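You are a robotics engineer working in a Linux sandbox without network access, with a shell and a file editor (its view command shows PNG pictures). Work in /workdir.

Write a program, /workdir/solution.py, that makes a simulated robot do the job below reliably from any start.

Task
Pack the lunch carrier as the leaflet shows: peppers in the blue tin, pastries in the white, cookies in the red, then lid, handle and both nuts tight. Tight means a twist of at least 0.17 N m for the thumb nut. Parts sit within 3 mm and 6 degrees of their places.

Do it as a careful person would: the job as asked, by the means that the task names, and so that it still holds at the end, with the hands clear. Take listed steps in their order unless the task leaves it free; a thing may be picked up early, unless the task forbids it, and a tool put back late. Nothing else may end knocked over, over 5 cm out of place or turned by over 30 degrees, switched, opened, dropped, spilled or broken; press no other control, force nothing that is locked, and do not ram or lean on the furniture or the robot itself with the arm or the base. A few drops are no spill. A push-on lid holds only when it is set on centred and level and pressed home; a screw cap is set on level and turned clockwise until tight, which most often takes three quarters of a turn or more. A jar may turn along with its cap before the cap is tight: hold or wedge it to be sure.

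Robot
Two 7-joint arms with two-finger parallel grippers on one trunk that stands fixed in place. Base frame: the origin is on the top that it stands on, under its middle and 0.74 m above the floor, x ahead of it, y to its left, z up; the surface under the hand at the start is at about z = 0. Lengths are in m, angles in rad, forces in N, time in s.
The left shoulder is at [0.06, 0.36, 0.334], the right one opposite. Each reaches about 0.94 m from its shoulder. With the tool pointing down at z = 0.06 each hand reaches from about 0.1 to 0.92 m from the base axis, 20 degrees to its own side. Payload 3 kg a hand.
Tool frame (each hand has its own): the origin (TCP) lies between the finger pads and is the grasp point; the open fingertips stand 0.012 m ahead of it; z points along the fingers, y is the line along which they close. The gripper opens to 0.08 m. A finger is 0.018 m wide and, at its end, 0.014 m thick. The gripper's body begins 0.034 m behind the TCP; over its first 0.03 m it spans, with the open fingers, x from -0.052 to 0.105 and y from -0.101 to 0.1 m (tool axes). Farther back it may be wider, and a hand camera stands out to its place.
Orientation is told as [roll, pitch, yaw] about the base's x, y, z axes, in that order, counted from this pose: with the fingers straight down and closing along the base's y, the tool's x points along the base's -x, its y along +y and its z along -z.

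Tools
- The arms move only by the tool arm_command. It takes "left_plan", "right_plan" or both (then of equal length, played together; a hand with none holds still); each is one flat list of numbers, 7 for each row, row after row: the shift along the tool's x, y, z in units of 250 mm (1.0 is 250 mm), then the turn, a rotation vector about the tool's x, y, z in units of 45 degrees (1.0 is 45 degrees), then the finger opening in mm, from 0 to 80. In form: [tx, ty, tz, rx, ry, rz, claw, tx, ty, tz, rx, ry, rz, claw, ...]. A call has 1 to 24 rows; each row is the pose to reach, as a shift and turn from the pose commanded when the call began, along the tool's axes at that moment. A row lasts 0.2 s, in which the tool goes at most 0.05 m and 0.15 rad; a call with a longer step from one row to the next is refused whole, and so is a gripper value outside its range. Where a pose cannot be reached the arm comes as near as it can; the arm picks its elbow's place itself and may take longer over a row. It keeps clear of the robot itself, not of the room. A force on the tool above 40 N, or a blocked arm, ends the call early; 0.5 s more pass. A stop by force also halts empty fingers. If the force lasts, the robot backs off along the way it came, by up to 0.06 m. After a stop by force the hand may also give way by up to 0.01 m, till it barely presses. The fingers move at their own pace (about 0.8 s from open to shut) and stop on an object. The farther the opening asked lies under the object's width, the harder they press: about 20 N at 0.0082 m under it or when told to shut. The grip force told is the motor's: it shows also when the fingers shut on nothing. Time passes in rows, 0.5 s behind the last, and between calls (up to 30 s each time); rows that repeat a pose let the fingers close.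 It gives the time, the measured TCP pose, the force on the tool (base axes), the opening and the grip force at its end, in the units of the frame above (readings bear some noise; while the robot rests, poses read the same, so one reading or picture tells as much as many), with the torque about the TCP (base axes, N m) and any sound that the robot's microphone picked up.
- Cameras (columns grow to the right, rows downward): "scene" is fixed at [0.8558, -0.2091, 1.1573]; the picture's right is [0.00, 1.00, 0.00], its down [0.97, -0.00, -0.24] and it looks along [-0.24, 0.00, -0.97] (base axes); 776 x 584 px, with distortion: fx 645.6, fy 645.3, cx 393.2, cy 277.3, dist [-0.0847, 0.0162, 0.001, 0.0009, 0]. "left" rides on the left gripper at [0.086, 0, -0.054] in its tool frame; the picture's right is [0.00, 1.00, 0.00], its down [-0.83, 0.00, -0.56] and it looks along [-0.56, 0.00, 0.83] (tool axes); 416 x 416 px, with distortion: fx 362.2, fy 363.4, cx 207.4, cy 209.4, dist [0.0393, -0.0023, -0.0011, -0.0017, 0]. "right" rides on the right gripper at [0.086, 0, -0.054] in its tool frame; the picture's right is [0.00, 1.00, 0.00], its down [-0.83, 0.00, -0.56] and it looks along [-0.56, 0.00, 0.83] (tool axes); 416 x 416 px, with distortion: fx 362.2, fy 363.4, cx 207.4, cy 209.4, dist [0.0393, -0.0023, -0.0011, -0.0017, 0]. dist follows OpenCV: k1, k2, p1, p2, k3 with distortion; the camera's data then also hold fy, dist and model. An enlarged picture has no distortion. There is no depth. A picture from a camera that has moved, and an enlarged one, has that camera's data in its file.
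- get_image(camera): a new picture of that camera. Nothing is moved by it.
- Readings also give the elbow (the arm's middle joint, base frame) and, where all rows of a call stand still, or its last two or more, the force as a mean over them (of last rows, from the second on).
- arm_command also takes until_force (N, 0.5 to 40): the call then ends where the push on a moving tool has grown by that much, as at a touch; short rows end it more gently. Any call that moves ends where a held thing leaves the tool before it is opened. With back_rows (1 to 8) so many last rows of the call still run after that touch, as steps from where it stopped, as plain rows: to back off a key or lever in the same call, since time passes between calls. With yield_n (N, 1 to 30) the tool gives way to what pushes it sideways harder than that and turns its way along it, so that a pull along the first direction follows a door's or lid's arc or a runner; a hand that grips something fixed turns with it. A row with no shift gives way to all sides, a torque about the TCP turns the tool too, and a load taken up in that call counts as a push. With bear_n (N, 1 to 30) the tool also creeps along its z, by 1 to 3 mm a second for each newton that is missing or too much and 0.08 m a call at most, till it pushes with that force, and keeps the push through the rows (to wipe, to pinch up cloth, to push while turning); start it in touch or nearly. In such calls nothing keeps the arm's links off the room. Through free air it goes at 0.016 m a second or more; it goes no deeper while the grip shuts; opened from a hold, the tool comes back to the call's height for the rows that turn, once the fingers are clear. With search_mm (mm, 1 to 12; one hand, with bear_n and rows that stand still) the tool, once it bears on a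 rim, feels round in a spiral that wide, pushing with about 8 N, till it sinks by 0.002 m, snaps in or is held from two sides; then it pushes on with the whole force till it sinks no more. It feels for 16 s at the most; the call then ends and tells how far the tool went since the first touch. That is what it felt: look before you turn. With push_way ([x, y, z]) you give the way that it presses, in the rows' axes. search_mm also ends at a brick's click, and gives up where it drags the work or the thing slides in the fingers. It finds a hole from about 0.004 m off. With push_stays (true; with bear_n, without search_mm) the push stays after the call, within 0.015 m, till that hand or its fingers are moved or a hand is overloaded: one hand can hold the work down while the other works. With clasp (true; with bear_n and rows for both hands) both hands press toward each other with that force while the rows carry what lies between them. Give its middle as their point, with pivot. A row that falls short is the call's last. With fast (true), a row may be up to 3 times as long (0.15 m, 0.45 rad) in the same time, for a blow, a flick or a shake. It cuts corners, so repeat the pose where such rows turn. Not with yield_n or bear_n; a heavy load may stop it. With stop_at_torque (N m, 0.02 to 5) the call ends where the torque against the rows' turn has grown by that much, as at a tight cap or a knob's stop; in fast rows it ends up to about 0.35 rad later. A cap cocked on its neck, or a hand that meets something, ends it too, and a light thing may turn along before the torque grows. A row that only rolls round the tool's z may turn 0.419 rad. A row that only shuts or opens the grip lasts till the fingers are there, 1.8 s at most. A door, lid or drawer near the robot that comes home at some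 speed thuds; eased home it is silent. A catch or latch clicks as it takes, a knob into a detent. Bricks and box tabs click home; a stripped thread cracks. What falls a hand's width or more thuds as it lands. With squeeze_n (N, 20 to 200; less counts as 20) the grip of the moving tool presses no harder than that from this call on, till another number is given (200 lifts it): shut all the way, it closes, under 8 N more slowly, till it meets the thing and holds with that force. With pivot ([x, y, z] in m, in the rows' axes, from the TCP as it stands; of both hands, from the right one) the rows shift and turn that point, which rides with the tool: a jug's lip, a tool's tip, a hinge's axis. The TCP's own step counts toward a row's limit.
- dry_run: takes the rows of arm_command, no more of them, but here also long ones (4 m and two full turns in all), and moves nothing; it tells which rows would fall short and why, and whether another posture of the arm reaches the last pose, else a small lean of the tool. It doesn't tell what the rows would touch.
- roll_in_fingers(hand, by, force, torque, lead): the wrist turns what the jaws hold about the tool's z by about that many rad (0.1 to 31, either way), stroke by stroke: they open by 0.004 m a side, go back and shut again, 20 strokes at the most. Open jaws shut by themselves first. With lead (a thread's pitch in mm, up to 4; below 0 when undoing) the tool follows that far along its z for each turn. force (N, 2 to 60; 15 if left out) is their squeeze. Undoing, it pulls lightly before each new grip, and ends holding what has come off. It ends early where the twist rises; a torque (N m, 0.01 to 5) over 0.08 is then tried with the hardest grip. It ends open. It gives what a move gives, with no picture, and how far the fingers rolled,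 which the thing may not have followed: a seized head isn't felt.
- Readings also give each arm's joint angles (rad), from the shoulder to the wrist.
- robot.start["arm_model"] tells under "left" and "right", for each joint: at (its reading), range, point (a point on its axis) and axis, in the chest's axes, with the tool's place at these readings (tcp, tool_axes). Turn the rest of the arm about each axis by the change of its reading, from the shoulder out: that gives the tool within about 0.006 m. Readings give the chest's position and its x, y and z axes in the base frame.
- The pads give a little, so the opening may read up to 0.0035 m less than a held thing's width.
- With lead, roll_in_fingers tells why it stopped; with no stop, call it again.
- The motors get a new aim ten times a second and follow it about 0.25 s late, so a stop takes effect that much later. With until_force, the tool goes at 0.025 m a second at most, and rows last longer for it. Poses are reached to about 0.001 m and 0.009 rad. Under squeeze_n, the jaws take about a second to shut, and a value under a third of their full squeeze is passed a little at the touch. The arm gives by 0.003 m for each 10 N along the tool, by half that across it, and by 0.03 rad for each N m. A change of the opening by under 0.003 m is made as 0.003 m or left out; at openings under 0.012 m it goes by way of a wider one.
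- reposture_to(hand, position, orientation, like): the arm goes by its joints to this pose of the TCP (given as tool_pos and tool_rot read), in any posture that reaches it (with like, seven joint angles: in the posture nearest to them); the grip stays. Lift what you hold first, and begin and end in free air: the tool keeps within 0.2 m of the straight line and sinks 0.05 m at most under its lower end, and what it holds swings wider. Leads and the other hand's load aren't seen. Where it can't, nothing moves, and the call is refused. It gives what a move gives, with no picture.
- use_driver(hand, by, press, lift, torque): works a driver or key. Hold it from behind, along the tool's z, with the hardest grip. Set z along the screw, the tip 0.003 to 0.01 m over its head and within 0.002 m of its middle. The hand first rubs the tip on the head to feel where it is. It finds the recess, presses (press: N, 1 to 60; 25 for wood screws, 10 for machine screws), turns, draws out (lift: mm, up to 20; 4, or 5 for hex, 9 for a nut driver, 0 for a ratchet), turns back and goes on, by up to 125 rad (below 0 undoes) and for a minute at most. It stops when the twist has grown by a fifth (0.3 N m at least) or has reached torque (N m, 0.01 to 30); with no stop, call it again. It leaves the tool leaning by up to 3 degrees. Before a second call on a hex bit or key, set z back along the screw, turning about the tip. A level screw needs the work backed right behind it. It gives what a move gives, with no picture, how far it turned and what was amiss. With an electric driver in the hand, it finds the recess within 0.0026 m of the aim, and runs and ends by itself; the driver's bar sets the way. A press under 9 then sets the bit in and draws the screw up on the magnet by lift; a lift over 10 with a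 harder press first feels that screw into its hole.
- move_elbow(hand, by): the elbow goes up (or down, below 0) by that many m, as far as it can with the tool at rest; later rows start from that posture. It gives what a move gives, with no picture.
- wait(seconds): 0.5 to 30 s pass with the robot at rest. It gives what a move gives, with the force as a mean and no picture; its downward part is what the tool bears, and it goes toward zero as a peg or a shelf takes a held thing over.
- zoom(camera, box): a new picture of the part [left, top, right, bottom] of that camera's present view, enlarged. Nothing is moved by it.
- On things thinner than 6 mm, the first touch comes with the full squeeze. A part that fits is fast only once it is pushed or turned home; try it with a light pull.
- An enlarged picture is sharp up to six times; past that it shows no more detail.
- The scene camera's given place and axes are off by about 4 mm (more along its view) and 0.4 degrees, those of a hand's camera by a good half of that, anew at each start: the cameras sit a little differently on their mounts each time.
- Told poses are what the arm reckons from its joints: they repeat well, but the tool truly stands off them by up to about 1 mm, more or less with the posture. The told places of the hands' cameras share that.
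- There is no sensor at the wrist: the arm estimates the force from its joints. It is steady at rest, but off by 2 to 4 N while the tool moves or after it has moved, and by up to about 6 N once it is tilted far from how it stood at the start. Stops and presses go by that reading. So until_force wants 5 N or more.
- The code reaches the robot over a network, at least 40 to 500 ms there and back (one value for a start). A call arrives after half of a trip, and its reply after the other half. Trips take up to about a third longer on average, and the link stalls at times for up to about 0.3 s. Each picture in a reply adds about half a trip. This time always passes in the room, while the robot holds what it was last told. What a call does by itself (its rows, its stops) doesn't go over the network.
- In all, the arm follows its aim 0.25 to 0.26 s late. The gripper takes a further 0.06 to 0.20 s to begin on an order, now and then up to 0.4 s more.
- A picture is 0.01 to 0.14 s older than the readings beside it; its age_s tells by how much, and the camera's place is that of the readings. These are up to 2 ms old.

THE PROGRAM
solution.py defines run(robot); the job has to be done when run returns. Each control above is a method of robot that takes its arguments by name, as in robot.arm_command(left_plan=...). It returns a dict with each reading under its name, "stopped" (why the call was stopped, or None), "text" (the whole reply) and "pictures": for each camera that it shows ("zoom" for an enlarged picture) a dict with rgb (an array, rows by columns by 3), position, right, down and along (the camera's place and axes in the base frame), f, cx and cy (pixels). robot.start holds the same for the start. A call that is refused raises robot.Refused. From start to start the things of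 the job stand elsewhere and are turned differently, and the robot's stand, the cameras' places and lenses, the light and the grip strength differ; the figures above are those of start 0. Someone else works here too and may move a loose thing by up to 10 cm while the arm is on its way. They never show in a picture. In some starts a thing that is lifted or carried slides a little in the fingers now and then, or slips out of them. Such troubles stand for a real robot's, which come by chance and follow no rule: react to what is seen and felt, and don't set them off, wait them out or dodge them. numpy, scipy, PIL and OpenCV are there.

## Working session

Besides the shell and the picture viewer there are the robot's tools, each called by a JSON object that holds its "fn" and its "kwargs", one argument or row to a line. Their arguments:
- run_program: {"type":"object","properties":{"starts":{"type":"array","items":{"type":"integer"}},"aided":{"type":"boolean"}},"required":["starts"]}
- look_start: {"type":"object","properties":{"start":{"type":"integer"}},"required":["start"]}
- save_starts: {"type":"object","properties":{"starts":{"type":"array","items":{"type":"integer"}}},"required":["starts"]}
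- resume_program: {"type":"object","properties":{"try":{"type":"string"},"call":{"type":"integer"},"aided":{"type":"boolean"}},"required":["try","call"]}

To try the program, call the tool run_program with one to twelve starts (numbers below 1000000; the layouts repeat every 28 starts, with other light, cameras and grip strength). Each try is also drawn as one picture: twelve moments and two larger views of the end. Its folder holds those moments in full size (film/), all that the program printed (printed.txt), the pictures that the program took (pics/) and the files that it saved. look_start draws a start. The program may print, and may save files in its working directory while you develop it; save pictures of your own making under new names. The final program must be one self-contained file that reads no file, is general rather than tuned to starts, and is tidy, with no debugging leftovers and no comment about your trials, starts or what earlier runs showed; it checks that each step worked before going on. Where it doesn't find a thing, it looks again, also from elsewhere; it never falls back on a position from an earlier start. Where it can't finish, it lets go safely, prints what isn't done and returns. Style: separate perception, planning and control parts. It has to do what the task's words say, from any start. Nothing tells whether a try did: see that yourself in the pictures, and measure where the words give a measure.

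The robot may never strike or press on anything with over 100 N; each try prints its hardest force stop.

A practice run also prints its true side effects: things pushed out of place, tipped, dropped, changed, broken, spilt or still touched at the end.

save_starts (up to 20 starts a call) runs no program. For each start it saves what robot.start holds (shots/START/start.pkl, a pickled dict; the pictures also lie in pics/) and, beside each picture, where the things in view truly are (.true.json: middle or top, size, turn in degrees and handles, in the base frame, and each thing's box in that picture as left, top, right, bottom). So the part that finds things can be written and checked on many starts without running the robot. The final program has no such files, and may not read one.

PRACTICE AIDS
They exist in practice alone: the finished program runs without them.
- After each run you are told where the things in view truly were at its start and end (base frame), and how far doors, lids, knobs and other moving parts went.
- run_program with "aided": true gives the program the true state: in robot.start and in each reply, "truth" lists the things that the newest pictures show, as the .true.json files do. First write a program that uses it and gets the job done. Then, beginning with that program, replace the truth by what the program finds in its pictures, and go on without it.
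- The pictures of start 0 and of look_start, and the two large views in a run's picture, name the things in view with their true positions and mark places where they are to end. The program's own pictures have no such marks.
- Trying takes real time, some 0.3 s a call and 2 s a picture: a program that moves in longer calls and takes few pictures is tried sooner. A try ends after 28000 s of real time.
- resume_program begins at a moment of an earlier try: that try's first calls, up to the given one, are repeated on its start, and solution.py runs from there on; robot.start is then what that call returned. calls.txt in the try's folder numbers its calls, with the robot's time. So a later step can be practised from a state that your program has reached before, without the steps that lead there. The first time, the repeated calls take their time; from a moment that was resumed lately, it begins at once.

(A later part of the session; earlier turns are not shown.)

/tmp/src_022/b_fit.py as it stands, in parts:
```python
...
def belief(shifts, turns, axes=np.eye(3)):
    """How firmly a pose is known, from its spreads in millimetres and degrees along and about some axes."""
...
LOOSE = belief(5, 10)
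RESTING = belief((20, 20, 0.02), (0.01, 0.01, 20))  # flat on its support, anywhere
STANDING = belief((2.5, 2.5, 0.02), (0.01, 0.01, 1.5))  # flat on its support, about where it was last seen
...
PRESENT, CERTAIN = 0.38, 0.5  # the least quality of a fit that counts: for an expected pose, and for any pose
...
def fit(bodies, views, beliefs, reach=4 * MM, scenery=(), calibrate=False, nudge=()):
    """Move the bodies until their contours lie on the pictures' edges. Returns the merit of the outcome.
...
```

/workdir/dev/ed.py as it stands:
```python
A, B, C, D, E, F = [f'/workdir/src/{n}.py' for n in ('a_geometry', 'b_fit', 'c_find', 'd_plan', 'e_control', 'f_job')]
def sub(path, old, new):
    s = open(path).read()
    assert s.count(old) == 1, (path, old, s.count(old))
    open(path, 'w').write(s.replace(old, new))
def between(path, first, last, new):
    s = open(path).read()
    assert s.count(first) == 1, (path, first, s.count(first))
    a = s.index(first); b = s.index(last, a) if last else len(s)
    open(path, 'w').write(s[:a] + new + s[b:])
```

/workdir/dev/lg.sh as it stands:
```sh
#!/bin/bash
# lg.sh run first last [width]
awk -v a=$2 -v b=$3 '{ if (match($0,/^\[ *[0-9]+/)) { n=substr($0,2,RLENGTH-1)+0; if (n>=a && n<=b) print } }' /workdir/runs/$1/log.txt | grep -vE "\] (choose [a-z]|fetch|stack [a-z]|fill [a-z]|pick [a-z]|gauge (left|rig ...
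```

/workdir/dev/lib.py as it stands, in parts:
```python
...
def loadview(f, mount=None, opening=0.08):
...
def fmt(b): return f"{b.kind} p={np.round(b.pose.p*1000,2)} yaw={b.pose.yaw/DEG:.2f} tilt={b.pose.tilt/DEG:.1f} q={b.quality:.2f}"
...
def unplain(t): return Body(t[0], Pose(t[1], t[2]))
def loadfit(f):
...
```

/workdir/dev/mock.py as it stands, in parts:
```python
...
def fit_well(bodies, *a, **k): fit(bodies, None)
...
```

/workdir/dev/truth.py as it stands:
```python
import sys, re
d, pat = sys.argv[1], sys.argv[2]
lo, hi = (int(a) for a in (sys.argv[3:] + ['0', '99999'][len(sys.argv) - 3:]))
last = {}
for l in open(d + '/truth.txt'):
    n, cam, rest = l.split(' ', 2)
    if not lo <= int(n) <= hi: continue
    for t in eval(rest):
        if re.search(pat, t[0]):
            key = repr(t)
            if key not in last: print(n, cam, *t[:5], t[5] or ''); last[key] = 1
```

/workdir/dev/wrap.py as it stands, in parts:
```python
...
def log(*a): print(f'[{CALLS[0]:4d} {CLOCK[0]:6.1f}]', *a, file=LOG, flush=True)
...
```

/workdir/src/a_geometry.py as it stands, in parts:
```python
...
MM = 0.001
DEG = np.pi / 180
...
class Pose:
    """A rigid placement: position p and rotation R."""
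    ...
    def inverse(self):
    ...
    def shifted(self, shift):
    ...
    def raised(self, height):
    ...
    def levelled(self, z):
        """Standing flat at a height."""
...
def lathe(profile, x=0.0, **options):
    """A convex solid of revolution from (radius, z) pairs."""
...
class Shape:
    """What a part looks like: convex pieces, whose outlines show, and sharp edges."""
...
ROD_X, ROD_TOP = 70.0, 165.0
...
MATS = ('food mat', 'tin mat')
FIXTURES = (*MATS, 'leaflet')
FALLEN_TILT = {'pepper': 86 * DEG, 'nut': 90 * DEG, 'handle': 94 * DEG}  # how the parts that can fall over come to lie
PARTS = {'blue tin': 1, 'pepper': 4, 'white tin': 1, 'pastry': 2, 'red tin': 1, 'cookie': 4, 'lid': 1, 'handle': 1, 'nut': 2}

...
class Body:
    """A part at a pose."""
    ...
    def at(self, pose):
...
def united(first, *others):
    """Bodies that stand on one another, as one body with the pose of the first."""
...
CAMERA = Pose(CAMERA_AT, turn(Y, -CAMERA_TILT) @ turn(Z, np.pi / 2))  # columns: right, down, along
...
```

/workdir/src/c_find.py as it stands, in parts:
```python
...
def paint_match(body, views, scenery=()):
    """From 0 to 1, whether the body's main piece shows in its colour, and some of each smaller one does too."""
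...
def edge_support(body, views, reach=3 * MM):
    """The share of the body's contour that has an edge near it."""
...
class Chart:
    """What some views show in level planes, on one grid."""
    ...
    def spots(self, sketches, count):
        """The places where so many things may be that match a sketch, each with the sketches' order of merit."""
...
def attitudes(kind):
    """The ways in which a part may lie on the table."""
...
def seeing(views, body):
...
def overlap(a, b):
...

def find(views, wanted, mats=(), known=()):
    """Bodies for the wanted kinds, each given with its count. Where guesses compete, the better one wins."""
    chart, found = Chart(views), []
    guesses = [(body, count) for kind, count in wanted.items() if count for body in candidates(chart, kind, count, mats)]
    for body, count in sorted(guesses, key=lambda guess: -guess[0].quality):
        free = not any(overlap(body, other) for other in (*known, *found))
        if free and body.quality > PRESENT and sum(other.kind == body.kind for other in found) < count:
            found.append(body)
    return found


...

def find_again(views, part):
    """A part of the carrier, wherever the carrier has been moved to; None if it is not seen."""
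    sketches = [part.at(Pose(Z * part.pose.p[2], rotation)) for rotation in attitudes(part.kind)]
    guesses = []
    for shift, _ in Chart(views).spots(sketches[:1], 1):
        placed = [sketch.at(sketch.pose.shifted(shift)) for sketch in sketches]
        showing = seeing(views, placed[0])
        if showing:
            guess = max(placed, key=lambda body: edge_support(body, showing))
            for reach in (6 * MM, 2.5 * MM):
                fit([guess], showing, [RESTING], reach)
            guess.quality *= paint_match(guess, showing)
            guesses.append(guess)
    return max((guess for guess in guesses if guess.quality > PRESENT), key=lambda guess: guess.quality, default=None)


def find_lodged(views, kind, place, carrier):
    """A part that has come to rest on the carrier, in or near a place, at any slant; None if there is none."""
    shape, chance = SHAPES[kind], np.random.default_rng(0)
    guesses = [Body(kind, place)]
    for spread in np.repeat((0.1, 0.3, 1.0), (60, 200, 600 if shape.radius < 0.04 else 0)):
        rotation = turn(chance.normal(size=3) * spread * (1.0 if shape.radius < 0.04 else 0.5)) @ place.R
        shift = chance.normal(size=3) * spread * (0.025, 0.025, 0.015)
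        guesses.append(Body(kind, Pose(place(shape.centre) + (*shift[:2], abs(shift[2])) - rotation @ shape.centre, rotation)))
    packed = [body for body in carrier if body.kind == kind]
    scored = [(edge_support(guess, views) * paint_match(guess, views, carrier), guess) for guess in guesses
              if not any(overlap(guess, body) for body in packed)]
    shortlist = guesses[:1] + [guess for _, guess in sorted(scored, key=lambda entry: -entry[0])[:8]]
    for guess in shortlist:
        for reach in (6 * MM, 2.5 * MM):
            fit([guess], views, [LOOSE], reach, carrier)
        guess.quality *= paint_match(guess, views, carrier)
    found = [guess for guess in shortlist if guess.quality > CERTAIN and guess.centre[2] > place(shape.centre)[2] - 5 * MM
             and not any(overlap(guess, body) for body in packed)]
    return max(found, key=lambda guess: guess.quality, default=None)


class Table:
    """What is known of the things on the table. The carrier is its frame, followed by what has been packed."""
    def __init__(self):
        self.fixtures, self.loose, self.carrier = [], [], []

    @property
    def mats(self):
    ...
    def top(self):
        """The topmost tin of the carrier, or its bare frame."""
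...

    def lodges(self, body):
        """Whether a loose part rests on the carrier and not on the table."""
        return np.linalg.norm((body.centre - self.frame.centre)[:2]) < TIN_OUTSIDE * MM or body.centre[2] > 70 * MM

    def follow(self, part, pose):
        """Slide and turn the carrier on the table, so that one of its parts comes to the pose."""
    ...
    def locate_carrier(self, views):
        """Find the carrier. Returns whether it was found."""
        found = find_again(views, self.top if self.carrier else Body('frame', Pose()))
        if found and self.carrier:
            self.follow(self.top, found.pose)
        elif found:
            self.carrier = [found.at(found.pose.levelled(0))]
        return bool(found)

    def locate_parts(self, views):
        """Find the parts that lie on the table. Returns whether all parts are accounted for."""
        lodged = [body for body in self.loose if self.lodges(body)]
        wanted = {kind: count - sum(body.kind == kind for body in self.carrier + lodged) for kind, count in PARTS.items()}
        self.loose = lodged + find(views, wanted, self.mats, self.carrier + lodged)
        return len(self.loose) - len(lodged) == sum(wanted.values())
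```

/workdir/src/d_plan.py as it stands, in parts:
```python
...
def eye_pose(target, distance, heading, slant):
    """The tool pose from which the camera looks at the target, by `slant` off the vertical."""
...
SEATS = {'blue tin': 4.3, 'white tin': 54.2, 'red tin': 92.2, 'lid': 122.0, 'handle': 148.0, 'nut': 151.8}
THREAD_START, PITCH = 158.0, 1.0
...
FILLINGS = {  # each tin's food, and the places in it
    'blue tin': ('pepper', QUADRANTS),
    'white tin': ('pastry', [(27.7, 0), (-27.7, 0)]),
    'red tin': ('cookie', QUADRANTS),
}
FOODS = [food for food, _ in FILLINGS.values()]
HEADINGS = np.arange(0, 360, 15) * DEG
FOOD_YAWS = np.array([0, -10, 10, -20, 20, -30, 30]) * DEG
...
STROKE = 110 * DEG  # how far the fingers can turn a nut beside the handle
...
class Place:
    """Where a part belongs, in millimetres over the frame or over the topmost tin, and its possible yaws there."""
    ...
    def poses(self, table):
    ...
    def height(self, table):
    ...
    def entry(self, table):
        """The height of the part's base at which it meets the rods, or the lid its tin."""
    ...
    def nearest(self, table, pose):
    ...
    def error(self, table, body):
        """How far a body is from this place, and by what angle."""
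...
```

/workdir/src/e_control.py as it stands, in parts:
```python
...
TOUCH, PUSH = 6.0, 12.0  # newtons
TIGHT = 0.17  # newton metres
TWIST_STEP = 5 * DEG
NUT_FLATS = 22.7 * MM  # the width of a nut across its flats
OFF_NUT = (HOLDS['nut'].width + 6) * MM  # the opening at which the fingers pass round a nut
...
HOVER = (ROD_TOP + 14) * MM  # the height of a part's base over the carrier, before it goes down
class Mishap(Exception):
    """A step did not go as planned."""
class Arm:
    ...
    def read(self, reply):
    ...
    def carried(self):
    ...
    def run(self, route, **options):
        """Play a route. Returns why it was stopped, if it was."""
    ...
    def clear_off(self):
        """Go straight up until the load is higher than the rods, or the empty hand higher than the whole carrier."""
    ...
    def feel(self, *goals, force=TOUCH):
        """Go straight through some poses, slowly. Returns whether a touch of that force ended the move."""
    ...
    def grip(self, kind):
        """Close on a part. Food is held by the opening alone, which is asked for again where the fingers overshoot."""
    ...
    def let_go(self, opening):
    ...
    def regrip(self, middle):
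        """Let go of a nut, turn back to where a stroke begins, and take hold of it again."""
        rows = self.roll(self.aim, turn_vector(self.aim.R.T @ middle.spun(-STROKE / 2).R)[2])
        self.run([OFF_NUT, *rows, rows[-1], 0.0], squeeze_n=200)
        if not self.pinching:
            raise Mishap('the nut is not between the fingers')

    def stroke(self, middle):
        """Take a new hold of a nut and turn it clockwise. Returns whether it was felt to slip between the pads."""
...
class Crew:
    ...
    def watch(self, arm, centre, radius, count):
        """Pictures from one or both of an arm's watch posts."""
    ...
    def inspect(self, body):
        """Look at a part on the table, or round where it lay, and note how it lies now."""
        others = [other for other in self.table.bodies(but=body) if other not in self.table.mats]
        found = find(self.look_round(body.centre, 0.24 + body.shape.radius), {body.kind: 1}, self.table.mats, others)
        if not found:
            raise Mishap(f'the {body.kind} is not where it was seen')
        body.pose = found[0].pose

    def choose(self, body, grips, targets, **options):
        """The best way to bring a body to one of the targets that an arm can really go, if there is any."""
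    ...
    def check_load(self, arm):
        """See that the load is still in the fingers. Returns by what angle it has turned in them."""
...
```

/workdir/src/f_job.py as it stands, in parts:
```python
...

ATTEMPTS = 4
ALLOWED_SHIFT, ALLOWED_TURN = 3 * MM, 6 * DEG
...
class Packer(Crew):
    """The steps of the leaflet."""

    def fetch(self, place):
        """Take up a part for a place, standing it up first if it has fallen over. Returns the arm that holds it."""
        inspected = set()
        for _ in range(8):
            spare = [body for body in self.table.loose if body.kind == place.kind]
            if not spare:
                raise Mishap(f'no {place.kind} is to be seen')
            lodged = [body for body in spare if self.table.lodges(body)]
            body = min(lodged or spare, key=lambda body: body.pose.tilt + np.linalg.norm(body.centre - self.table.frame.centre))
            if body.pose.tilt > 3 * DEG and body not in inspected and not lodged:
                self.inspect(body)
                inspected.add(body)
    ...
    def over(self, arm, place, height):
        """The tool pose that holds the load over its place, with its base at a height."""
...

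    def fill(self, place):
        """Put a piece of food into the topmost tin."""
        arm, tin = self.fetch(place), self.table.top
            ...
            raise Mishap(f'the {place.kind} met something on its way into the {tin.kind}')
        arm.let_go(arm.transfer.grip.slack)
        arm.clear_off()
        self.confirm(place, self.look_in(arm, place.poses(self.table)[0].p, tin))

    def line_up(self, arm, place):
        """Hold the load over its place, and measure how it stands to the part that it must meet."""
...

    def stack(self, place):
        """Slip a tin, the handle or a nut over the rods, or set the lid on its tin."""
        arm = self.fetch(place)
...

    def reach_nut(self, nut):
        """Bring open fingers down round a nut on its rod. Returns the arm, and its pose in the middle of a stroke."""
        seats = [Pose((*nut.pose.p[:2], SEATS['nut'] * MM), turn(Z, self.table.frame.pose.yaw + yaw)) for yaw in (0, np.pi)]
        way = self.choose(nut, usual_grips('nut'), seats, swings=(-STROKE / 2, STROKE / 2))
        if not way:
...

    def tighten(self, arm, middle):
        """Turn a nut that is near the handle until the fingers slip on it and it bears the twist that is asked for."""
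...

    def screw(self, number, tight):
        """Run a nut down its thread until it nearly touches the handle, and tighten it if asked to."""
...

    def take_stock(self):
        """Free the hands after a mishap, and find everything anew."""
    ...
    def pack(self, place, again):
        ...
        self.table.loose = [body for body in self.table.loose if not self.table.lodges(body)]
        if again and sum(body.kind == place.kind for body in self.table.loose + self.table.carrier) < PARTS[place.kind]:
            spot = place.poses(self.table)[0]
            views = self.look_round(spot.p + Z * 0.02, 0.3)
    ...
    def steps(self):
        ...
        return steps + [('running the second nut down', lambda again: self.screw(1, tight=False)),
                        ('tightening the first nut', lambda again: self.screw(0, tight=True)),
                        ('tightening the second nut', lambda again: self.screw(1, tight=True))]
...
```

```bash
cd /workdir; bash dev/lg.sh 027_start27 36 45 330; grep -h "confirm ->" runs/027_*/log.txt runs/025_*/log.txt | sed 's/.*error//' | awk '{print $1, $3}' | sort -n | tail -12
```

```text
[ 36 74.7] fit005 gauge | blue tin p=[ 429.47 -215.8 178.51] yaw=174.6 tilt=1.4 q=0.62 d=[-0.12 0.4 -0.45] r=[-1.68 0.26 1.56] | frame p=[ 430.08 -214.85 -0. ] yaw=173.1 tilt=0.0 q=0.68 d=[ 0.59 0.18 -0. ] r=[ 0. -0. -0.02] slips [[0.3, -0.8, 0.2], [-0.6, -0.8, 0.3]] paint 1.00 cpu 1.4
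[ 36 74.7] gauge -> load in tool [ 0.54 55.97 52.06] nominal [ 0. 55.8 51. ] rot [-0.72 0.03 -1.54] cpu 1.5
[ 37 79.5] arm {R: 4, U: 6.0} r [ 438.2 -159.5 168.2] h171.3 F[-1.5 0. -0.9] Tz0.16 w3.6/43.5 
[ 38 79.5] fit006 holds | blue tin p=[ 429.68 -213.42 116.5 ] yaw=173.0 tilt=1.7 q=0.82 d=[ 0.31 -0.09 0.95] r=[1.26 1.25 0.11] slips [[-0.1, 0.1, -0.2]] paint 1.00 cpu 0.3
[ 39 85.1] arm {R: 6, U: 12.0} r [ 438.6 -159.2 55.3] h171.2 F[-2.5 2.5 6.6] Tz0.14 w3.6/43.5 
[ 40 87.0] arm {R: 1} r [ 438.8 -159.4 55.6] h171.1 F[-1.2 0.2 0. ] Tz0.09 w20.5/0.1 
[ 41 88.3] arm {R: 4} r [ 437.4 -161.9 212.7] h171.6 F[-0.4 0.9 -1.6] Tz-0.02 w20.5/0.0 
[ 42 88.3] STALL right want [ 438.67 -159.27 215.88] h171 gap 4.317621549845014 0.7804952883343385 [ 0.56 -0.18 -0.09 2.62 -0.01 0.69 -2.51] [ 0.54 0.61 -0.06 1.12 0.45 1.59 -1.98] every row is in reach
[ 44 91.0] arm {L: 9} l [384.4 44. 364.4] h-79.9 F[-2. 1.8 -4.8] Tz0.12 w80.1/0.1 
[ 45 91.0] fit007 confirm | blue tin p=[ 429.92 -213.24 2. ] yaw=172.8 tilt=0.8 q=0.70 d=[ 0.11 1.01 -2.31] r=[ 0.75 0.33 -0.39] | frame p=[ 429.85 -215.64 0. ] yaw=173.7 tilt=0.0 q=0.51 d=[-0.23 -0.79 0. ] r=[-0. -0. 0.58] slips [[0.4, 0.4, -1.1], [-0.3, -0.3, -0.7]] paint 1.00 cpu 2.1
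[ 45 91.0] confirm -> rel [ 0.2 -2.4 4.3] want (0, 0, 4.3) error 2.4 mm 1.0 deg cpu 2.2
[ 45 91.0] done packing a blue tin
[ 45 91.0] ===== 2 packing a pepper
1.4 0.0
1.5 0.0
1.5 0.0
1.5 0.0
1.6 0.0
1.6 0.0
1.6 0.0
1.6 0.0
1.8 0.0
1.9 0.0
2.1 0.0
2.4 1.0
```

View /workdir/runs/027_start27/fit007_confirm.jpg

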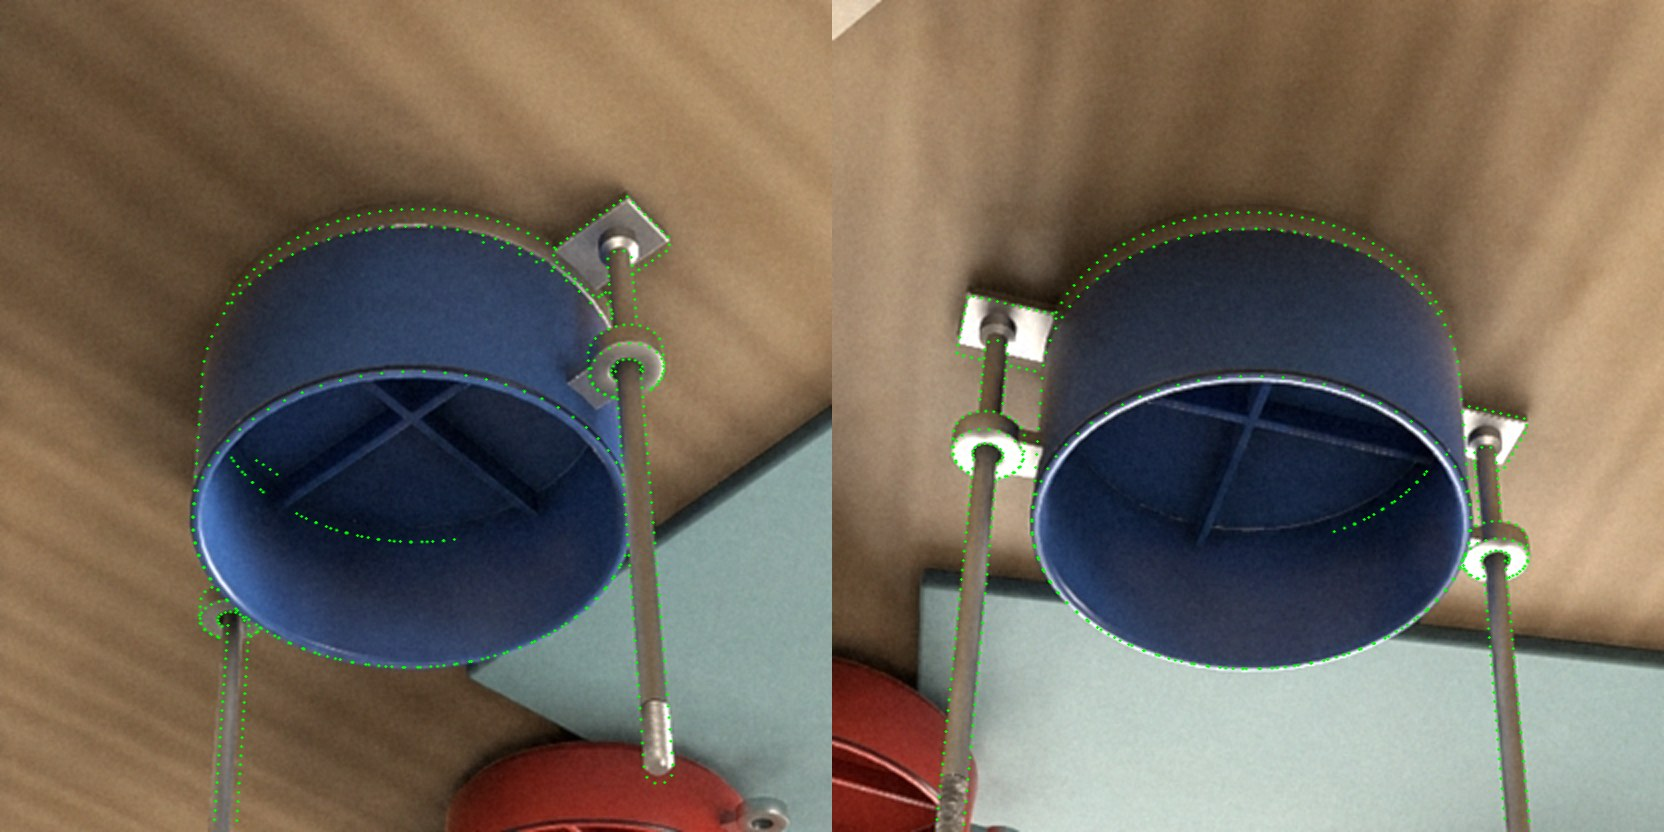

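```bash
cd /workdir; cat > /tmp/t2.py <<'E'
import sys, re; sys.path.insert(0,'/workdir/dev')
from lib import *
for d in sys.argv[1:]:
    L = open(f'/workdir/runs/{d}/log.txt').read().split('\n')
    for f in sorted(glob.glob(f'/workdir/runs/{d}/fit*_gauge.pkl')):
        r = loadfit(f); part, base = r['bodies']
        if part.kind != 'nut': continue
        a, b = r['after']
        side = np.sign(b.pose.inverse()(a.pose.p)[0])
        old = b.pose(X*side*ROD_X*MM + Z*0.165) - a.pose.p
        tipshape = Shape([lathe([(3, -45), (3, -1.5), (2, 0)])], [], Z*-5*MM, 25*MM)
        tip = Body('tip', Pose(b.pose(X*side*ROD_X*MM + Z*0.165)), shape=tipshape)
        n = a.at(a.pose)
        fit_well([n, tip], r['views'], [r['beliefs'][0], belief((1.5,1.5,1.0),0.01)], 2.5*MM, r['scenery'])
        new = tip.pose.p - n.pose.p
        k = [i for i,l in enumerate(L) if f[-16:-10] + ' gauge' in l][0]
        arms = [l for l in L[k:k+9] if ' arm ' in l][:3]
        P = [np.array(re.search(r' [lr] \[([^\]]*)\]', l).group(1).split(), float) for l in arms]
        F = [np.array(re.search(r'F\[([^\]]*)\]', l).group(1).split(), float) for l in arms]
        prev = [l for l in L[:k] if ' arm ' in l and "left_plan" in l][-1]
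        P0 = np.array(re.search(r' l \[([^\]]*)\]', prev).group(1).split(), float)
        print(d, f[-16:-10], 'old', (old[:2]/MM).round(2), 'new', (new[:2]/MM).round(2), f'q{tip.quality:.2f} z{tip.pose.p[2]/MM:.1f}', 'moved', [(p-P0)[:2].round(1).tolist() for p in P], 'z', P[0][2], 'F', F[0], F[1])
E
OMP_NUM_THREADS=1 python3 /tmp/t2.py 027_start13 027_start22 027_start17 > /tmp/o1.txt & OMP_NUM_THREADS=1 python3 /tmp/t2.py 027_start27 025_start14 025_start11 > /tmp/o2.txt; wait; cat /tmp/o1.txt /tmp/o2.txt
```

```text
027_start13 fit071 old [-1.79 -1.53] new [-1.93 -1.46] q0.50 z163.6 moved [[-1.4, -0.9], [-1.7, -1.1], [-1.6, -1.0]] z 175.3 F [-0.4 -2.9  2.6] [-3.7  1.7 11.5]
027_start13 fit076 old [ 1.11 -0.24] new [ 1.26 -0.08] q0.56 z164.8 moved [[0.2, -0.7], [0.6, -0.7], [0.5, -0.7]] z 175.4 F [0.  0.7 3. ] [-2.   4.6  9.6]
027_start22 fit073 old [-1.68 -0.85] new [-1.69 -0.87] q0.52 z164.5 moved [[-0.4, -0.6], [-0.9, -0.8], [-0.9, -0.8]] z 175.7 F [0.2 0.6 0.8] [-4.8  2.3  6.5]
027_start22 fit078 old [-0.27  0.88] new [-0.26  0.87] q0.59 z164.6 moved [[-0.2, 1.1], [-0.4, 1.2], [-0.4, 1.2]] z 175.1 F [-0.5  0.8 -0.7] [-1.6  2.5  8.3]
027_start17 fit070 old [-0.65 -0.32] new [-0.6  -0.63] q0.62 z163.9 moved [[0.3, 0.4], [-0.2, 0.2], [-0.2, 0.3]] z 175.6 F [0.4 0.4 0.1] [-2.1  3.3  6.5]
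027_start17 fit075 old [-2.56  1.38] new [-2.62  1.49] q0.69 z164.8 moved [[-1.7, 0.9], [-1.9, 0.8], [-1.3, 1.4]] z 178.6 F [-2.9  2.1  6.8] [-0.9  0.4  0.6]
027_start17 fit080 old [-1.58  0.54] new [-1.63  0.71] q0.70 z164.6 moved [[-1.2, 0.7], [-1.1, 0.7], [-1.1, 0.7]] z 173.6 F [-2.4  0.4  1. ] [-3.9  2.1  7.7]
027_start27 fit073 old [ 1.36 -1.03] new [ 1.37 -1.02] q0.64 z164.1 moved [[1.1, -1.2], [1.3, -1.2], [1.3, -1.2]] z 175.8 F [-1.7  1.7 -1.9] [-3.7  2.8  5.7]
027_start27 fit078 old [ 2.03 -0.27] new [ 1.82 -0.36] q0.67 z164.6 moved [[-269.4, -160.5], [-269.5, -160.5], [-269.6, -160.5]] z 175.1 F [-0.5  0.5 -0.1] [-0.5  0.4  1.6]
025_start14 fit074 old [-0.43 -1.09] new [-0.5  -1.18] q0.59 z163.5 moved [[-1.5, -1.7], [-1.4, -1.7], [-1.4, -1.7]] z 173.5 F [ 2.2 -0.3 -0.1] [-0.6  3.8  7.5]
025_start14 fit079 old [-1.12 -0.94] new [-1.08 -0.85] q0.68 z165.3 moved [[0.1, -0.5], [-0.1, 0.1], [-146.9, -296.5]] z 179.6 F [-0.4  1.4  0.7] [ 0.2  2.2 -1.9]
025_start14 fit080 old [-0.51  0.61] new [-0.47  0.46] q0.67 z165.0 moved [[-0.2, 0.1], [-0.2, 0.1], [-0.2, 0.1]] z 176.1 F [ 0.6  1.9 -0.1] [0.6 2.  1.1]
025_start11 fit088 old [ 0.4  -3.66] new [ 0.36 -3.67] q0.56 z164.3 moved [[1.6, -3.5], [1.6, -3.6], [1.6, -3.5]] z 173.0 F [-0.8 -0.3  1.5] [-2.8  2.6  8.3]
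025_start11 fit093 old [-0.68 -2.6 ] new [-0.62 -2.71] q0.59 z164.6 moved [[0.0, -2.5], [-0.1, -2.6], [-0.1, -2.5]] z 174.3 F [-1.5  1.3  1.9] [-0.6 -0.1  2.1]
```

```bash
cd /workdir; cat > /tmp/e2.py <<'E'
import sys; sys.path.insert(0,'/workdir/dev')
from ed import *
between(C, "def find_again(", "def find_lodged(", '''def find_again(views, part, whole):
    """The pose of a part of the carrier, wherever the whole of it has been moved to; None if it is not seen."""
    sketches = [Pose(Z * part.pose.p[2], rotation) for rotation in attitudes(part.kind)]
    guesses = []
    for shift, _ in Chart(views).spots([part.at(sketches[0])], 1):
        placed = [whole.at(sketch.shifted(shift)) for sketch in sketches]
        showing = seeing(views, part.at(placed[0].pose))
        if showing and paint_match(part.at(placed[0].pose), showing) > 0.25:
            guess = max(placed, key=lambda body: edge_support(body, showing))
            for reach in (6 * MM, 2.5 * MM):
                fit([guess], showing, [RESTING], reach)
            guesses.append((guess.quality * paint_match(part.at(guess.pose), showing), guess.pose))
    quality, pose = max(guesses, key=lambda entry: entry[0], default=(0, None))
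    return pose if quality > PRESENT else None


''')
sub(C, """        self.fixtures, self.loose, self.carrier = [], [], []
""", """        self.fixtures, self.loose, self.carrier = [], [], []
        self.phantoms = []  # parts that were thought to be seen, but weren't there at a closer look
""")
sub(C, """    def lodges(self, body):""", """    def whole(self, part, but=None):
        \"\"\"The carrier without its food, as one body with the pose of one of its parts.\"\"\"
        return united(part, *(body for body in self.carrier if body.kind not in FOODS and body not in (part, but)))

    def lodges(self, body):""")
between(C, """        found = find_again(views, self.top""", "    def locate_parts", """        top = self.top if self.carrier else Body('frame', Pose())
        pose = find_again(views, top, self.whole(top))
        if pose and self.carrier:
            self.follow(top, pose)
        elif pose:
            self.carrier = [top.at(pose.levelled(0))]
        return bool(pose)

""")
sub(C, "self.loose = lodged + find(views, wanted, self.mats, self.carrier + lodged)", "self.loose = lodged + find(views, wanted, self.mats, self.carrier + lodged, self.phantoms)")
sub(C, "def find(views, wanted, mats=(), known=()):", "def find(views, wanted, mats=(), known=(), phantoms=()):")
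sub(C, """        free = not any(overlap(body, other) for other in (*known, *found))
""", """        rivals = (*known, *found, *(other for other in phantoms if other.kind == body.kind))
        free = not any(overlap(body, other) for other in rivals)
""")
sub(A, "FIXTURES = (*MATS, 'leaflet')\n", "FIXTURES = (*MATS, 'leaflet')\nFOODS = ('pepper', 'pastry', 'cookie')\n")
sub(D, "FOODS = [food for food, _ in FILLINGS.values()]\n", "")
sub(E, """        if not found:
            raise Mishap(f'the {body.kind} is not where it was seen')
        body.pose = found[0].pose""", """        if not found:
            self.table.phantoms.append(body)
            raise Mishap(f'the {body.kind} is not where it was seen')
        body.pose = found[0].pose""")
sub(E, "TIGHT = 0.17  # newton metres\n", "TIGHT = 0.17  # newton metres\nNUT_SQUEEZE = 22  # newtons: the pads then slip on a nut that is tight, before the carrier turns along\n")
sub(E, "self.run([OFF_NUT, *rows, rows[-1], 0.0], squeeze_n=200)", "self.run([OFF_NUT, *rows, rows[-1], 0.0], squeeze_n=NUT_SQUEEZE)")
E
python3 /tmp/e2.py
cat > /tmp/t3.py <<'E'
import sys, re; sys.path.insert(0,'/workdir/dev')
from lib import *
for d in sys.argv[1:]:
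    D = f'/workdir/runs/{d}'
    L = open(D + '/log.txt').read().split('\n')
    pics = sorted(glob.glob(D + '/pics/*.png'))
    step = 0
    for i, l in enumerate(L):
        m = re.search(r'===== (\d+)', l)
        if m: step = int(m.group(1))
        if 'survey ->' in l and step:
            call = int(l[1:5]); st = eval(open(f'{D}/state{step:02d}.txt').read())
            fs = [f for f in pics if int(os.path.basename(f)[:3]) <= call][-6:]
            V = [loadview(f, Pose(*st['arms']['left' if 'left' in f else 'right'][:2])) for f in fs]
            T = Table(); T.carrier = [unplain(t) for t in st['table']['carrier']]
            t = time.process_time(); ok = T.locate_carrier(V)
            old = [x for x in L[i:i+25] if x.startswith('frame')][0]
            print(d, call, [os.path.basename(f)[:3] for f in fs][::5], ok, fmt(T.frame), '| old', old, f'cpu {time.process_time()-t:.1f}')
E
ls runs/027_start13/pics | tail -5;  OMP_NUM_THREADS=1 python3 /tmp/t3.py 027_start13 027_start22  > /tmp/o1.txt 2>&1 & OMP_NUM_THREADS=1 python3 /tmp/t3.py 027_start27 027_start17 025_start11 > /tmp/o2.txt 2>&1; wait; cat /tmp/o1.txt /tmp/o2.txt
```

```text
461_right.png
465_right.json
465_right.png
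469_right.json
469_right.png
027_start13 384 ['370', '381'] True frame p=[ 534.72 -180.91   -0.  ] yaw=18.32 tilt=0.0 q=0.00 | old frame p=[ 534.61 -180.06   -0.  ] yaw=14.1 tilt=0.0 q=0.62 cpu 2.7
027_start13 399 ['381', '398'] True frame p=[ 535.12 -180.97   -0.  ] yaw=18.65 tilt=0.0 q=0.00 | old frame p=[ 534.85 -179.84   -0.  ] yaw=14.2 tilt=0.0 q=0.62 cpu 4.9
027_start13 416 ['402', '415'] False frame p=[ 534.7  -180.81   -0.  ] yaw=18.71 tilt=0.0 q=0.00 | old frame p=[ 534.78 -179.96   -0.  ] yaw=14.1 tilt=0.0 q=0.62 cpu 3.0
027_start22 518 ['445', '499'] True frame p=[ 419.96 -202.03   -0.  ] yaw=15.02 tilt=0.0 q=0.00 | old frame p=[ 417.03 -251.09   -0.  ] yaw=-41.2 tilt=0.0 q=0.58 cpu 3.8
027_start22 552 ['445', '499'] True frame p=[ 420.04 -202.13   -0.  ] yaw=15.23 tilt=0.0 q=0.00 | old frame p=[ 411.58 -258.6    -0.  ] yaw=-50.5 tilt=0.0 q=0.58 cpu 3.7
027_start22 599 ['574', '599'] True frame p=[ 411.62 -258.6    -0.  ] yaw=-50.46 tilt=0.0 q=0.00 | old frame p=[ 520.41 -307.45   -0.  ] yaw=-32.7 tilt=0.0 q=0.58 cpu 2.7
027_start27 519 ['441', '497'] False frame p=[ 429.57 -215.71   -0.  ] yaw=172.47 tilt=0.0 q=0.00 | old frame p=[ 442.78 -179.87   -0.  ] yaw=142.1 tilt=0.0 q=0.67 cpu 4.6
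027_start17 380 ['366', '380'] True frame p=[ 460.45 -164.61   -0.  ] yaw=90.32 tilt=0.0 q=0.00 | old frame p=[ 460.17 -164.18   -0.  ] yaw=89.8 tilt=0.0 q=0.61 cpu 6.7
025_start11 254 ['232', '253'] False frame p=[ 474.64 -167.5     0.  ] yaw=89.21 tilt=0.0 q=0.00 | old frame p=[ 473.91 -167.91    0.  ] yaw=89.0 tilt=0.0 q=0.66 cpu 0.2
025_start11 382 ['367', '379'] True frame p=[ 474.45 -165.61    0.  ] yaw=88.97 tilt=0.0 q=0.00 | old frame p=[ 474.45 -167.93    0.  ] yaw=88.9 tilt=0.0 q=0.66 cpu 1.7
025_start11 449 ['431', '448'] False frame p=[ 474.79 -168.33    0.  ] yaw=88.80 tilt=0.0 q=0.00 | old frame p=[ 474.52 -167.06    0.  ] yaw=89.1 tilt=0.0 q=0.66 cpu 2.9
```

```bash
cd /workdir; cat > /tmp/t3.py <<'E'
import sys, re; sys.path.insert(0,'/workdir/dev')
from lib import *
for d in sys.argv[1:]:
    D = f'/workdir/runs/{d}'
    L = open(D + '/log.txt').read().split('\n')
    pics = [f for f in sorted(glob.glob(D + '/pics/*.png')) if 'scene' not in f]
    want = (eye_pose(np.array([0.48,0.15,0]), 0.56, 0, 15*DEG) @ CAMERA).p
    firsts = [k for k, f in enumerate(pics) if 'left' in f and np.linalg.norm(np.array(json.load(open(f[:-4]+'.json'))['position']) - want) < 0.01]
    step = 0; n = -1
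    for i, l in enumerate(L):
        m = re.search(r'===== (\d+)', l)
        if m: step = int(m.group(1))
        if 'survey ->' in l: n += 1
        if 'survey ->' in l and step:
            call = int(l[1:5]); st = eval(open(f'{D}/state{step:02d}.txt').read())
            fs = pics[firsts[n]:firsts[n]+6]
            V = [loadview(f, Pose(*st['arms']['left' if 'left' in f else 'right'][:2])) for f in fs]
            T = Table(); T.carrier = [unplain(t) for t in st['table']['carrier']]
            t = time.process_time(); ok = T.locate_carrier(V)
            old = [x for x in L[i:i+25] if x.startswith('frame')][0]
            print(d, call, [os.path.basename(f)[:3] for f in fs][::5], ok, fmt(T.frame), '| old', old, f'cpu {time.process_time()-t:.1f}')
E
OMP_NUM_THREADS=1 python3 /tmp/t3.py 027_start13 027_start22  > /tmp/o1.txt 2>&1 & OMP_NUM_THREADS=1 python3 /tmp/t3.py 027_start27 027_start17 025_start11 > /tmp/o2.txt 2>&1; wait; cat /tmp/o1.txt /tmp/o2.txt; python3 dev/truth.py runs/027_start22 frame 500 620 | tail -8;  python3 dev/truth.py runs/027_start27 frame 500 620 | tail -4
```

```text
027_start13 384 ['421', '428'] True frame p=[ 534.22 -180.2    -0.  ] yaw=18.55 tilt=0.0 q=0.00 | old frame p=[ 534.61 -180.06   -0.  ] yaw=14.1 tilt=0.0 q=0.62 cpu 1.4
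027_start13 399 ['436', '443'] True frame p=[ 534.35 -180.06   -0.  ] yaw=18.60 tilt=0.0 q=0.00 | old frame p=[ 534.85 -179.84   -0.  ] yaw=14.2 tilt=0.0 q=0.62 cpu 1.4
027_start13 416 ['453', '461'] True frame p=[ 534.31 -180.17   -0.  ] yaw=18.56 tilt=0.0 q=0.00 | old frame p=[ 534.78 -179.96   -0.  ] yaw=14.1 tilt=0.0 q=0.62 cpu 1.3
027_start22 518 ['561', '569'] True frame p=[ 417.11 -251.53   -0.  ] yaw=-43.84 tilt=0.0 q=0.00 | old frame p=[ 417.03 -251.09   -0.  ] yaw=-41.2 tilt=0.0 q=0.58 cpu 1.3
027_start22 552 ['596', '604'] True frame p=[ 411.69 -259.08   -0.  ] yaw=-51.23 tilt=0.0 q=0.00 | old frame p=[ 411.58 -258.6    -0.  ] yaw=-50.5 tilt=0.0 q=0.58 cpu 1.8
027_start22 599 ['645', '652'] True frame p=[ 520.84 -307.57   -0.  ] yaw=-32.02 tilt=0.0 q=0.00 | old frame p=[ 520.41 -307.45   -0.  ] yaw=-32.7 tilt=0.0 q=0.58 cpu 2.3
027_start27 519 ['561', '569'] True frame p=[ 442.62 -179.87   -0.  ] yaw=139.12 tilt=0.0 q=0.00 | old frame p=[ 442.78 -179.87   -0.  ] yaw=142.1 tilt=0.0 q=0.67 cpu 1.8
027_start17 380 ['415', '422'] True frame p=[ 459.62 -164.43   -0.  ] yaw=90.17 tilt=0.0 q=0.00 | old frame p=[ 460.17 -164.18   -0.  ] yaw=89.8 tilt=0.0 q=0.61 cpu 1.7
025_start11 254 ['287', '294'] True frame p=[ 473.93 -168.01    0.  ] yaw=88.85 tilt=0.0 q=0.00 | old frame p=[ 473.91 -167.91    0.  ] yaw=89.0 tilt=0.0 q=0.66 cpu 1.0
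025_start11 382 ['421', '428'] True frame p=[ 474.9  -167.38    0.  ] yaw=88.91 tilt=0.0 q=0.00 | old frame p=[ 474.45 -167.93    0.  ] yaw=88.9 tilt=0.0 q=0.66 cpu 1.0
025_start11 449 ['490', '497'] True frame p=[ 475.13 -167.07    0.  ] yaw=88.98 tilt=0.0 q=0.00 | old frame p=[ 474.52 -167.06    0.  ] yaw=89.1 tilt=0.0 q=0.66 cpu 1.2
510 left carrier frame [0.415, -0.25, 0.082] 136.0 0 [0.0, 0.165] 
540 right carrier frame [0.41, -0.257, 0.082] 129.0 0 [0.0, 0.165] 
592 left carrier frame [0.519, -0.307, 0.082] -33.0 0 [0.0, 0.165] 
505 left carrier frame [0.444, -0.18, 0.082] -41.0 0 [0.0, 0.165] 
```

```bash
cd /workdir; cat > /tmp/e3.py <<'E'
import sys; sys.path.insert(0,'/workdir/dev')
from ed import *
sub(F, "ATTEMPTS = 4", "ATTEMPTS = 5")
sub(F, '''    """The steps of the leaflet."""
''', '''    """The steps of the leaflet."""

    def __init__(self, robot):
        super().__init__(robot)
        self.served = None  # the place in which a part was last let go
''')
sub(F, """        arm.let_go(arm.transfer.grip.slack)
        arm.clear_off()
        self.confirm(""", """        self.serve(arm, place, arm.transfer.grip.slack)
        self.confirm(""")
sub(F, '''    def fill(self, place):''', '''    def serve(self, arm, place, opening):
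        self.served = place
        arm.let_go(opening)
        arm.clear_off()

    def side_views(self, arm, place):
        """Two pictures of a place from the other hand."""
        return self.watch(arm.other, place.poses(self.table)[0].p + Z * 0.01, 0.11, 2)

    def fill(self, place):''')
between(F, "    def stack(self, place):", "    def reach_nut", '''    def lower(self, arm, place):
        """Take the load straight down to its place. Returns whether it went all the way."""
        seat = place.height(self.table)
        inside = max(place.entry(self.table) - 10 * MM, seat + 2 * MM)
        blocked = arm.feel(self.over(arm, place, HOVER - 4 * MM), self.over(arm, place, inside),
                           force=PUSH if place.kind == 'nut' else TOUCH)
        if blocked or self.check_load(arm) > 4 * DEG:
            return False
        arm.feel(arm.aim.raised(seat - 4 * MM - arm.carried.pose.p[2]), force=PUSH)
        return arm.carried.pose.p[2] < seat + 3.5 * MM

    def stack(self, place):
        """Slip a tin, the handle or a nut over the rods, or set the lid on its tin."""
        arm = self.fetch(place)
        for _ in range(ATTEMPTS):
            self.line_up(arm, place)
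            if self.lower(arm, place):
                self.serve(arm, place, arm.transfer.grip.wide)
                return self.confirm(place, self.side_views(arm, place))
            arm.clear_off()
        raise Mishap(f'the {place.kind} does not go on')

''')
between(F, "    def reach_nut", "        way = self.choose(nut", '''    def reach_nut(self, nut, place):
        """Bring open fingers down round a nut on its rod. Returns the arm, and its pose in the middle of a stroke."""
        seats = place.poses(self.table)
''')
between(F, "    def screw(", "    def take_stock", '''    def screw(self, side, tight):
        """Run a nut down its thread until it nearly touches the handle, and tighten it if asked to."""
        place = Place('nut', (side * ROD_X, 0, SEATS['nut']), (0, np.pi))
        nut = min((body for body in self.table.carrier if body.kind == 'nut'), key=lambda body: place.error(self.table, body))
        arm, middle = self.reach_nut(nut, place)
        while nut.pose.p[2] > (SEATS['nut'] + 0.8) * MM:
            arm.stroke(middle)
            nut.pose = nut.pose.raised(-STROKE / (2 * np.pi) * PITCH * MM)
        if tight:
            self.tighten(arm, middle)
        arm.let_go(OFF_NUT)
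        arm.clear_off()
        nut.pose = self.check(place, self.side_views(arm, place), known=nut).pose

    def check(self, place, views, known=None):
        """Check in some pictures that a part sits in its place, and return it. It may be known as packed already."""
        base, part = place.base(self.table), Body(place.kind, place.poses(self.table)[0])
        seen = base.at(base.pose) if place.on_tin else self.table.whole(base, but=known)
        scenery = [body for body in self.table.carrier if body is not base and place.on_tin]
        fit_well([part, seen], views, [LOOSE, STANDING], 3.5 * MM, scenery)
        if seen.quality < PRESENT:
            raise Mishap('the carrier is not where it was seen')
        self.table.follow(base, seen.pose)
        shift, angle = place.error(self.table, part)
        if part.quality * paint_match(part, views, [seen, *scenery]) < PRESENT or shift > ALLOWED_SHIFT or angle > ALLOWED_TURN:
            raise Mishap(f'the {place.kind} does not sit in its place')
        loose_fit = place.kind in FOODS
        return part.at(part.pose.levelled(place.height(self.table)) if loose_fit else place.nearest(self.table, part.pose))

    def confirm(self, place, views):
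        """Note a part as packed, if the pictures show it in its place."""
        self.table.carrier.append(self.check(place, views))

''')
sub(F, """        if again and sum(body.kind == place.kind for body in self.table.loose + self.table.carrier) < PARTS[place.kind]:
""", """        missing = sum(body.kind == place.kind for body in self.table.loose + self.table.carrier) < PARTS[place.kind]
        if again and (missing or self.served is place):
""")
sub(F, "self.screw(0, tight=True)", "self.screw(-1, tight=True)")
E
python3 /tmp/e3.py
cat > /tmp/t4b.py <<'E'
import sys, re; sys.path.insert(0,'/workdir/dev')
from lib import *
# paint with the base as blind
for d in sys.argv[1:]:
    out=[]
    for f in sorted(glob.glob(f'/workdir/runs/{d}/fit*_confirm.pkl')):
        r = loadfit(f); a, b = r['after']
        out.append(f"{a.kind[:4]} {paint_match(a, r['views'], r['scenery']):.2f}/{paint_match(a, r['views'], [b]+r['scenery']):.2f}")
    print(d, *out)
E
python3 /tmp/t4b.py 027_start13 027_start22 027_start17 027_start27; grep -h "fit.* confirm" runs/027_*/log.txt | sed -E 's/.*confirm \| ([a-z ]*) p=[^q]*q=([0-9.]*).*\| ([a-z ]*) p=[^q]*q=([0-9.]*).*paint ([0-9.]*).*/\1 \2 \5 base \4/' | sort | awk '{printf "%s; ", $0}'
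```

```text
027_start13 blue 1.00/1.00 pepp 1.00/1.00 pepp 1.00/1.00 pepp 1.00/1.00 pepp 1.00/1.00 whit 1.00/1.00 past 1.00/1.00 past 1.00/1.00 red  1.00/1.00 cook 1.00/1.00 cook 1.00/1.00 cook 1.00/1.00 cook 1.00/1.00 lid 1.00/1.00 hand 1.00/1.00 nut 1.00/1.00 nut 1.00/1.00
027_start22 blue 1.00/1.00 pepp 1.00/1.00 pepp 1.00/1.00 pepp 1.00/1.00 pepp 1.00/1.00 whit 1.00/1.00 past 1.00/1.00 past 1.00/1.00 red  1.00/1.00 cook 1.00/1.00 cook 1.00/1.00 cook 1.00/1.00 cook 1.00/1.00 lid 1.00/1.00 hand 1.00/1.00 nut 1.00/1.00 nut 1.00/1.00
027_start17 blue 1.00/1.00 pepp 1.00/1.00 pepp 1.00/1.00 pepp 1.00/1.00 pepp 1.00/1.00 whit 1.00/1.00 past 1.00/1.00 past 1.00/1.00 red  1.00/1.00 cook 1.00/1.00 cook 1.00/1.00 cook 1.00/1.00 cook 1.00/1.00 lid 1.00/1.00 hand 1.00/1.00 nut 1.00/1.00 nut 1.00/1.00
027_start27 blue 1.00/1.00 pepp 0.79/0.79 pepp 1.00/1.00 pepp 1.00/1.00 pepp 1.00/1.00 whit 1.00/1.00 past 1.00/1.00 past 1.00/1.00 red  1.00/1.00 cook 1.00/1.00 cook 1.00/1.00 cook 1.00/1.00 cook 1.00/1.00 lid 1.00/1.00 hand 1.00/1.00 nut 1.00/1.00 nut 0.96/0.96
blue tin 0.70 1.00 base 0.51; blue tin 0.71 1.00 base 0.54; blue tin 0.72 1.00 base 0.51; blue tin 0.73 1.00 base 0.51; cookie 0.77 1.00 base 0.77; cookie 0.79 1.00 base 0.76; cookie 0.81 1.00 base 0.79; cookie 0.82 1.00 base 0.83; cookie 0.83 1.00 base 0.76; cookie 0.84 1.00 base 0.71; cookie 0.84 1.00 base 0.77; cookie 0.84 1.00 base 0.77; cookie 0.84 1.00 base 0.80; cookie 0.85 1.00 base 0.81; cookie 0.87 1.00 base 0.77; cookie 0.88 1.00 base 0.73; cookie 0.88 1.00 base 0.76; cookie 0.88 1.00 base 0.80; cookie 0.90 1.00 base 0.75; cookie 0.91 1.00 base 0.76; handle 0.64 1.00 base 0.54; handle 0.64 1.00 base 0.69; handle 0.68 1.00 base 0.61; handle 0.68 1.00 base 0.61; lid 0.76 1.00 base 0.72; lid 0.78 1.00 base 0.69; lid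 0.78 1.00 base 0.71; lid 0.85 1.00 base 0.67; nut 0.70 1.00 base 0.46; nut 0.71 1.00 base 0.50; nut 0.76 1.00 base 0.56; nut 0.76 1.00 base 0.59; nut 0.77 1.00 base 0.66; nut 0.78 0.96 base 0.73; nut 0.78 1.00 base 0.62; nut 0.80 1.00 base 0.56; pastry 0.73 1.00 base 0.76; pastry 0.75 1.00 base 0.73; pastry 0.75 1.00 base 0.76; pastry 0.77 1.00 base 0.77; pastry 0.78 1.00 base 0.76; pastry 0.78 1.00 base 0.77; pastry 0.78 1.00 base 0.77; pastry 0.79 1.00 base 0.78; pepper 0.70 0.86 base 0.76; pepper 0.71 0.97 base 0.76; pepper 0.71 1.00 base 0.77; pepper 0.72 1.00 base 0.80; pepper 0.73 1.00 base 0.79; pepper 0.73 1.00 base 0.80; pepper 0.75 1.00 base 0.75; pepper 0.75 1.00 base 0.81; pepper 0.77 1.00 base 0.78; pepper 0.77 1.00 base 0.80; pepper 0.78 1.00 base 0.75; pepper 0.80 1.00 base 0.75; pepper 0.80 1.00 base 0.75; pepper 0.80 1.00 base 0.76; pepper 0.80 1.00 base 0.77; pepper 0.82 1.00 base 0.75; red tin 0.71 1.00 base 0.62; red tin 0.72 1.00 base 0.57; red tin 0.73 1.00 base 0.59; red tin 0.75 1.00 base 0.57; white tin 0.69 1.00 base 0.60; white tin 0.70 1.00 base 0.57; white tin 0.73 1.00 base 0.57; white tin 0.75 1.00 base 0.57; 
```

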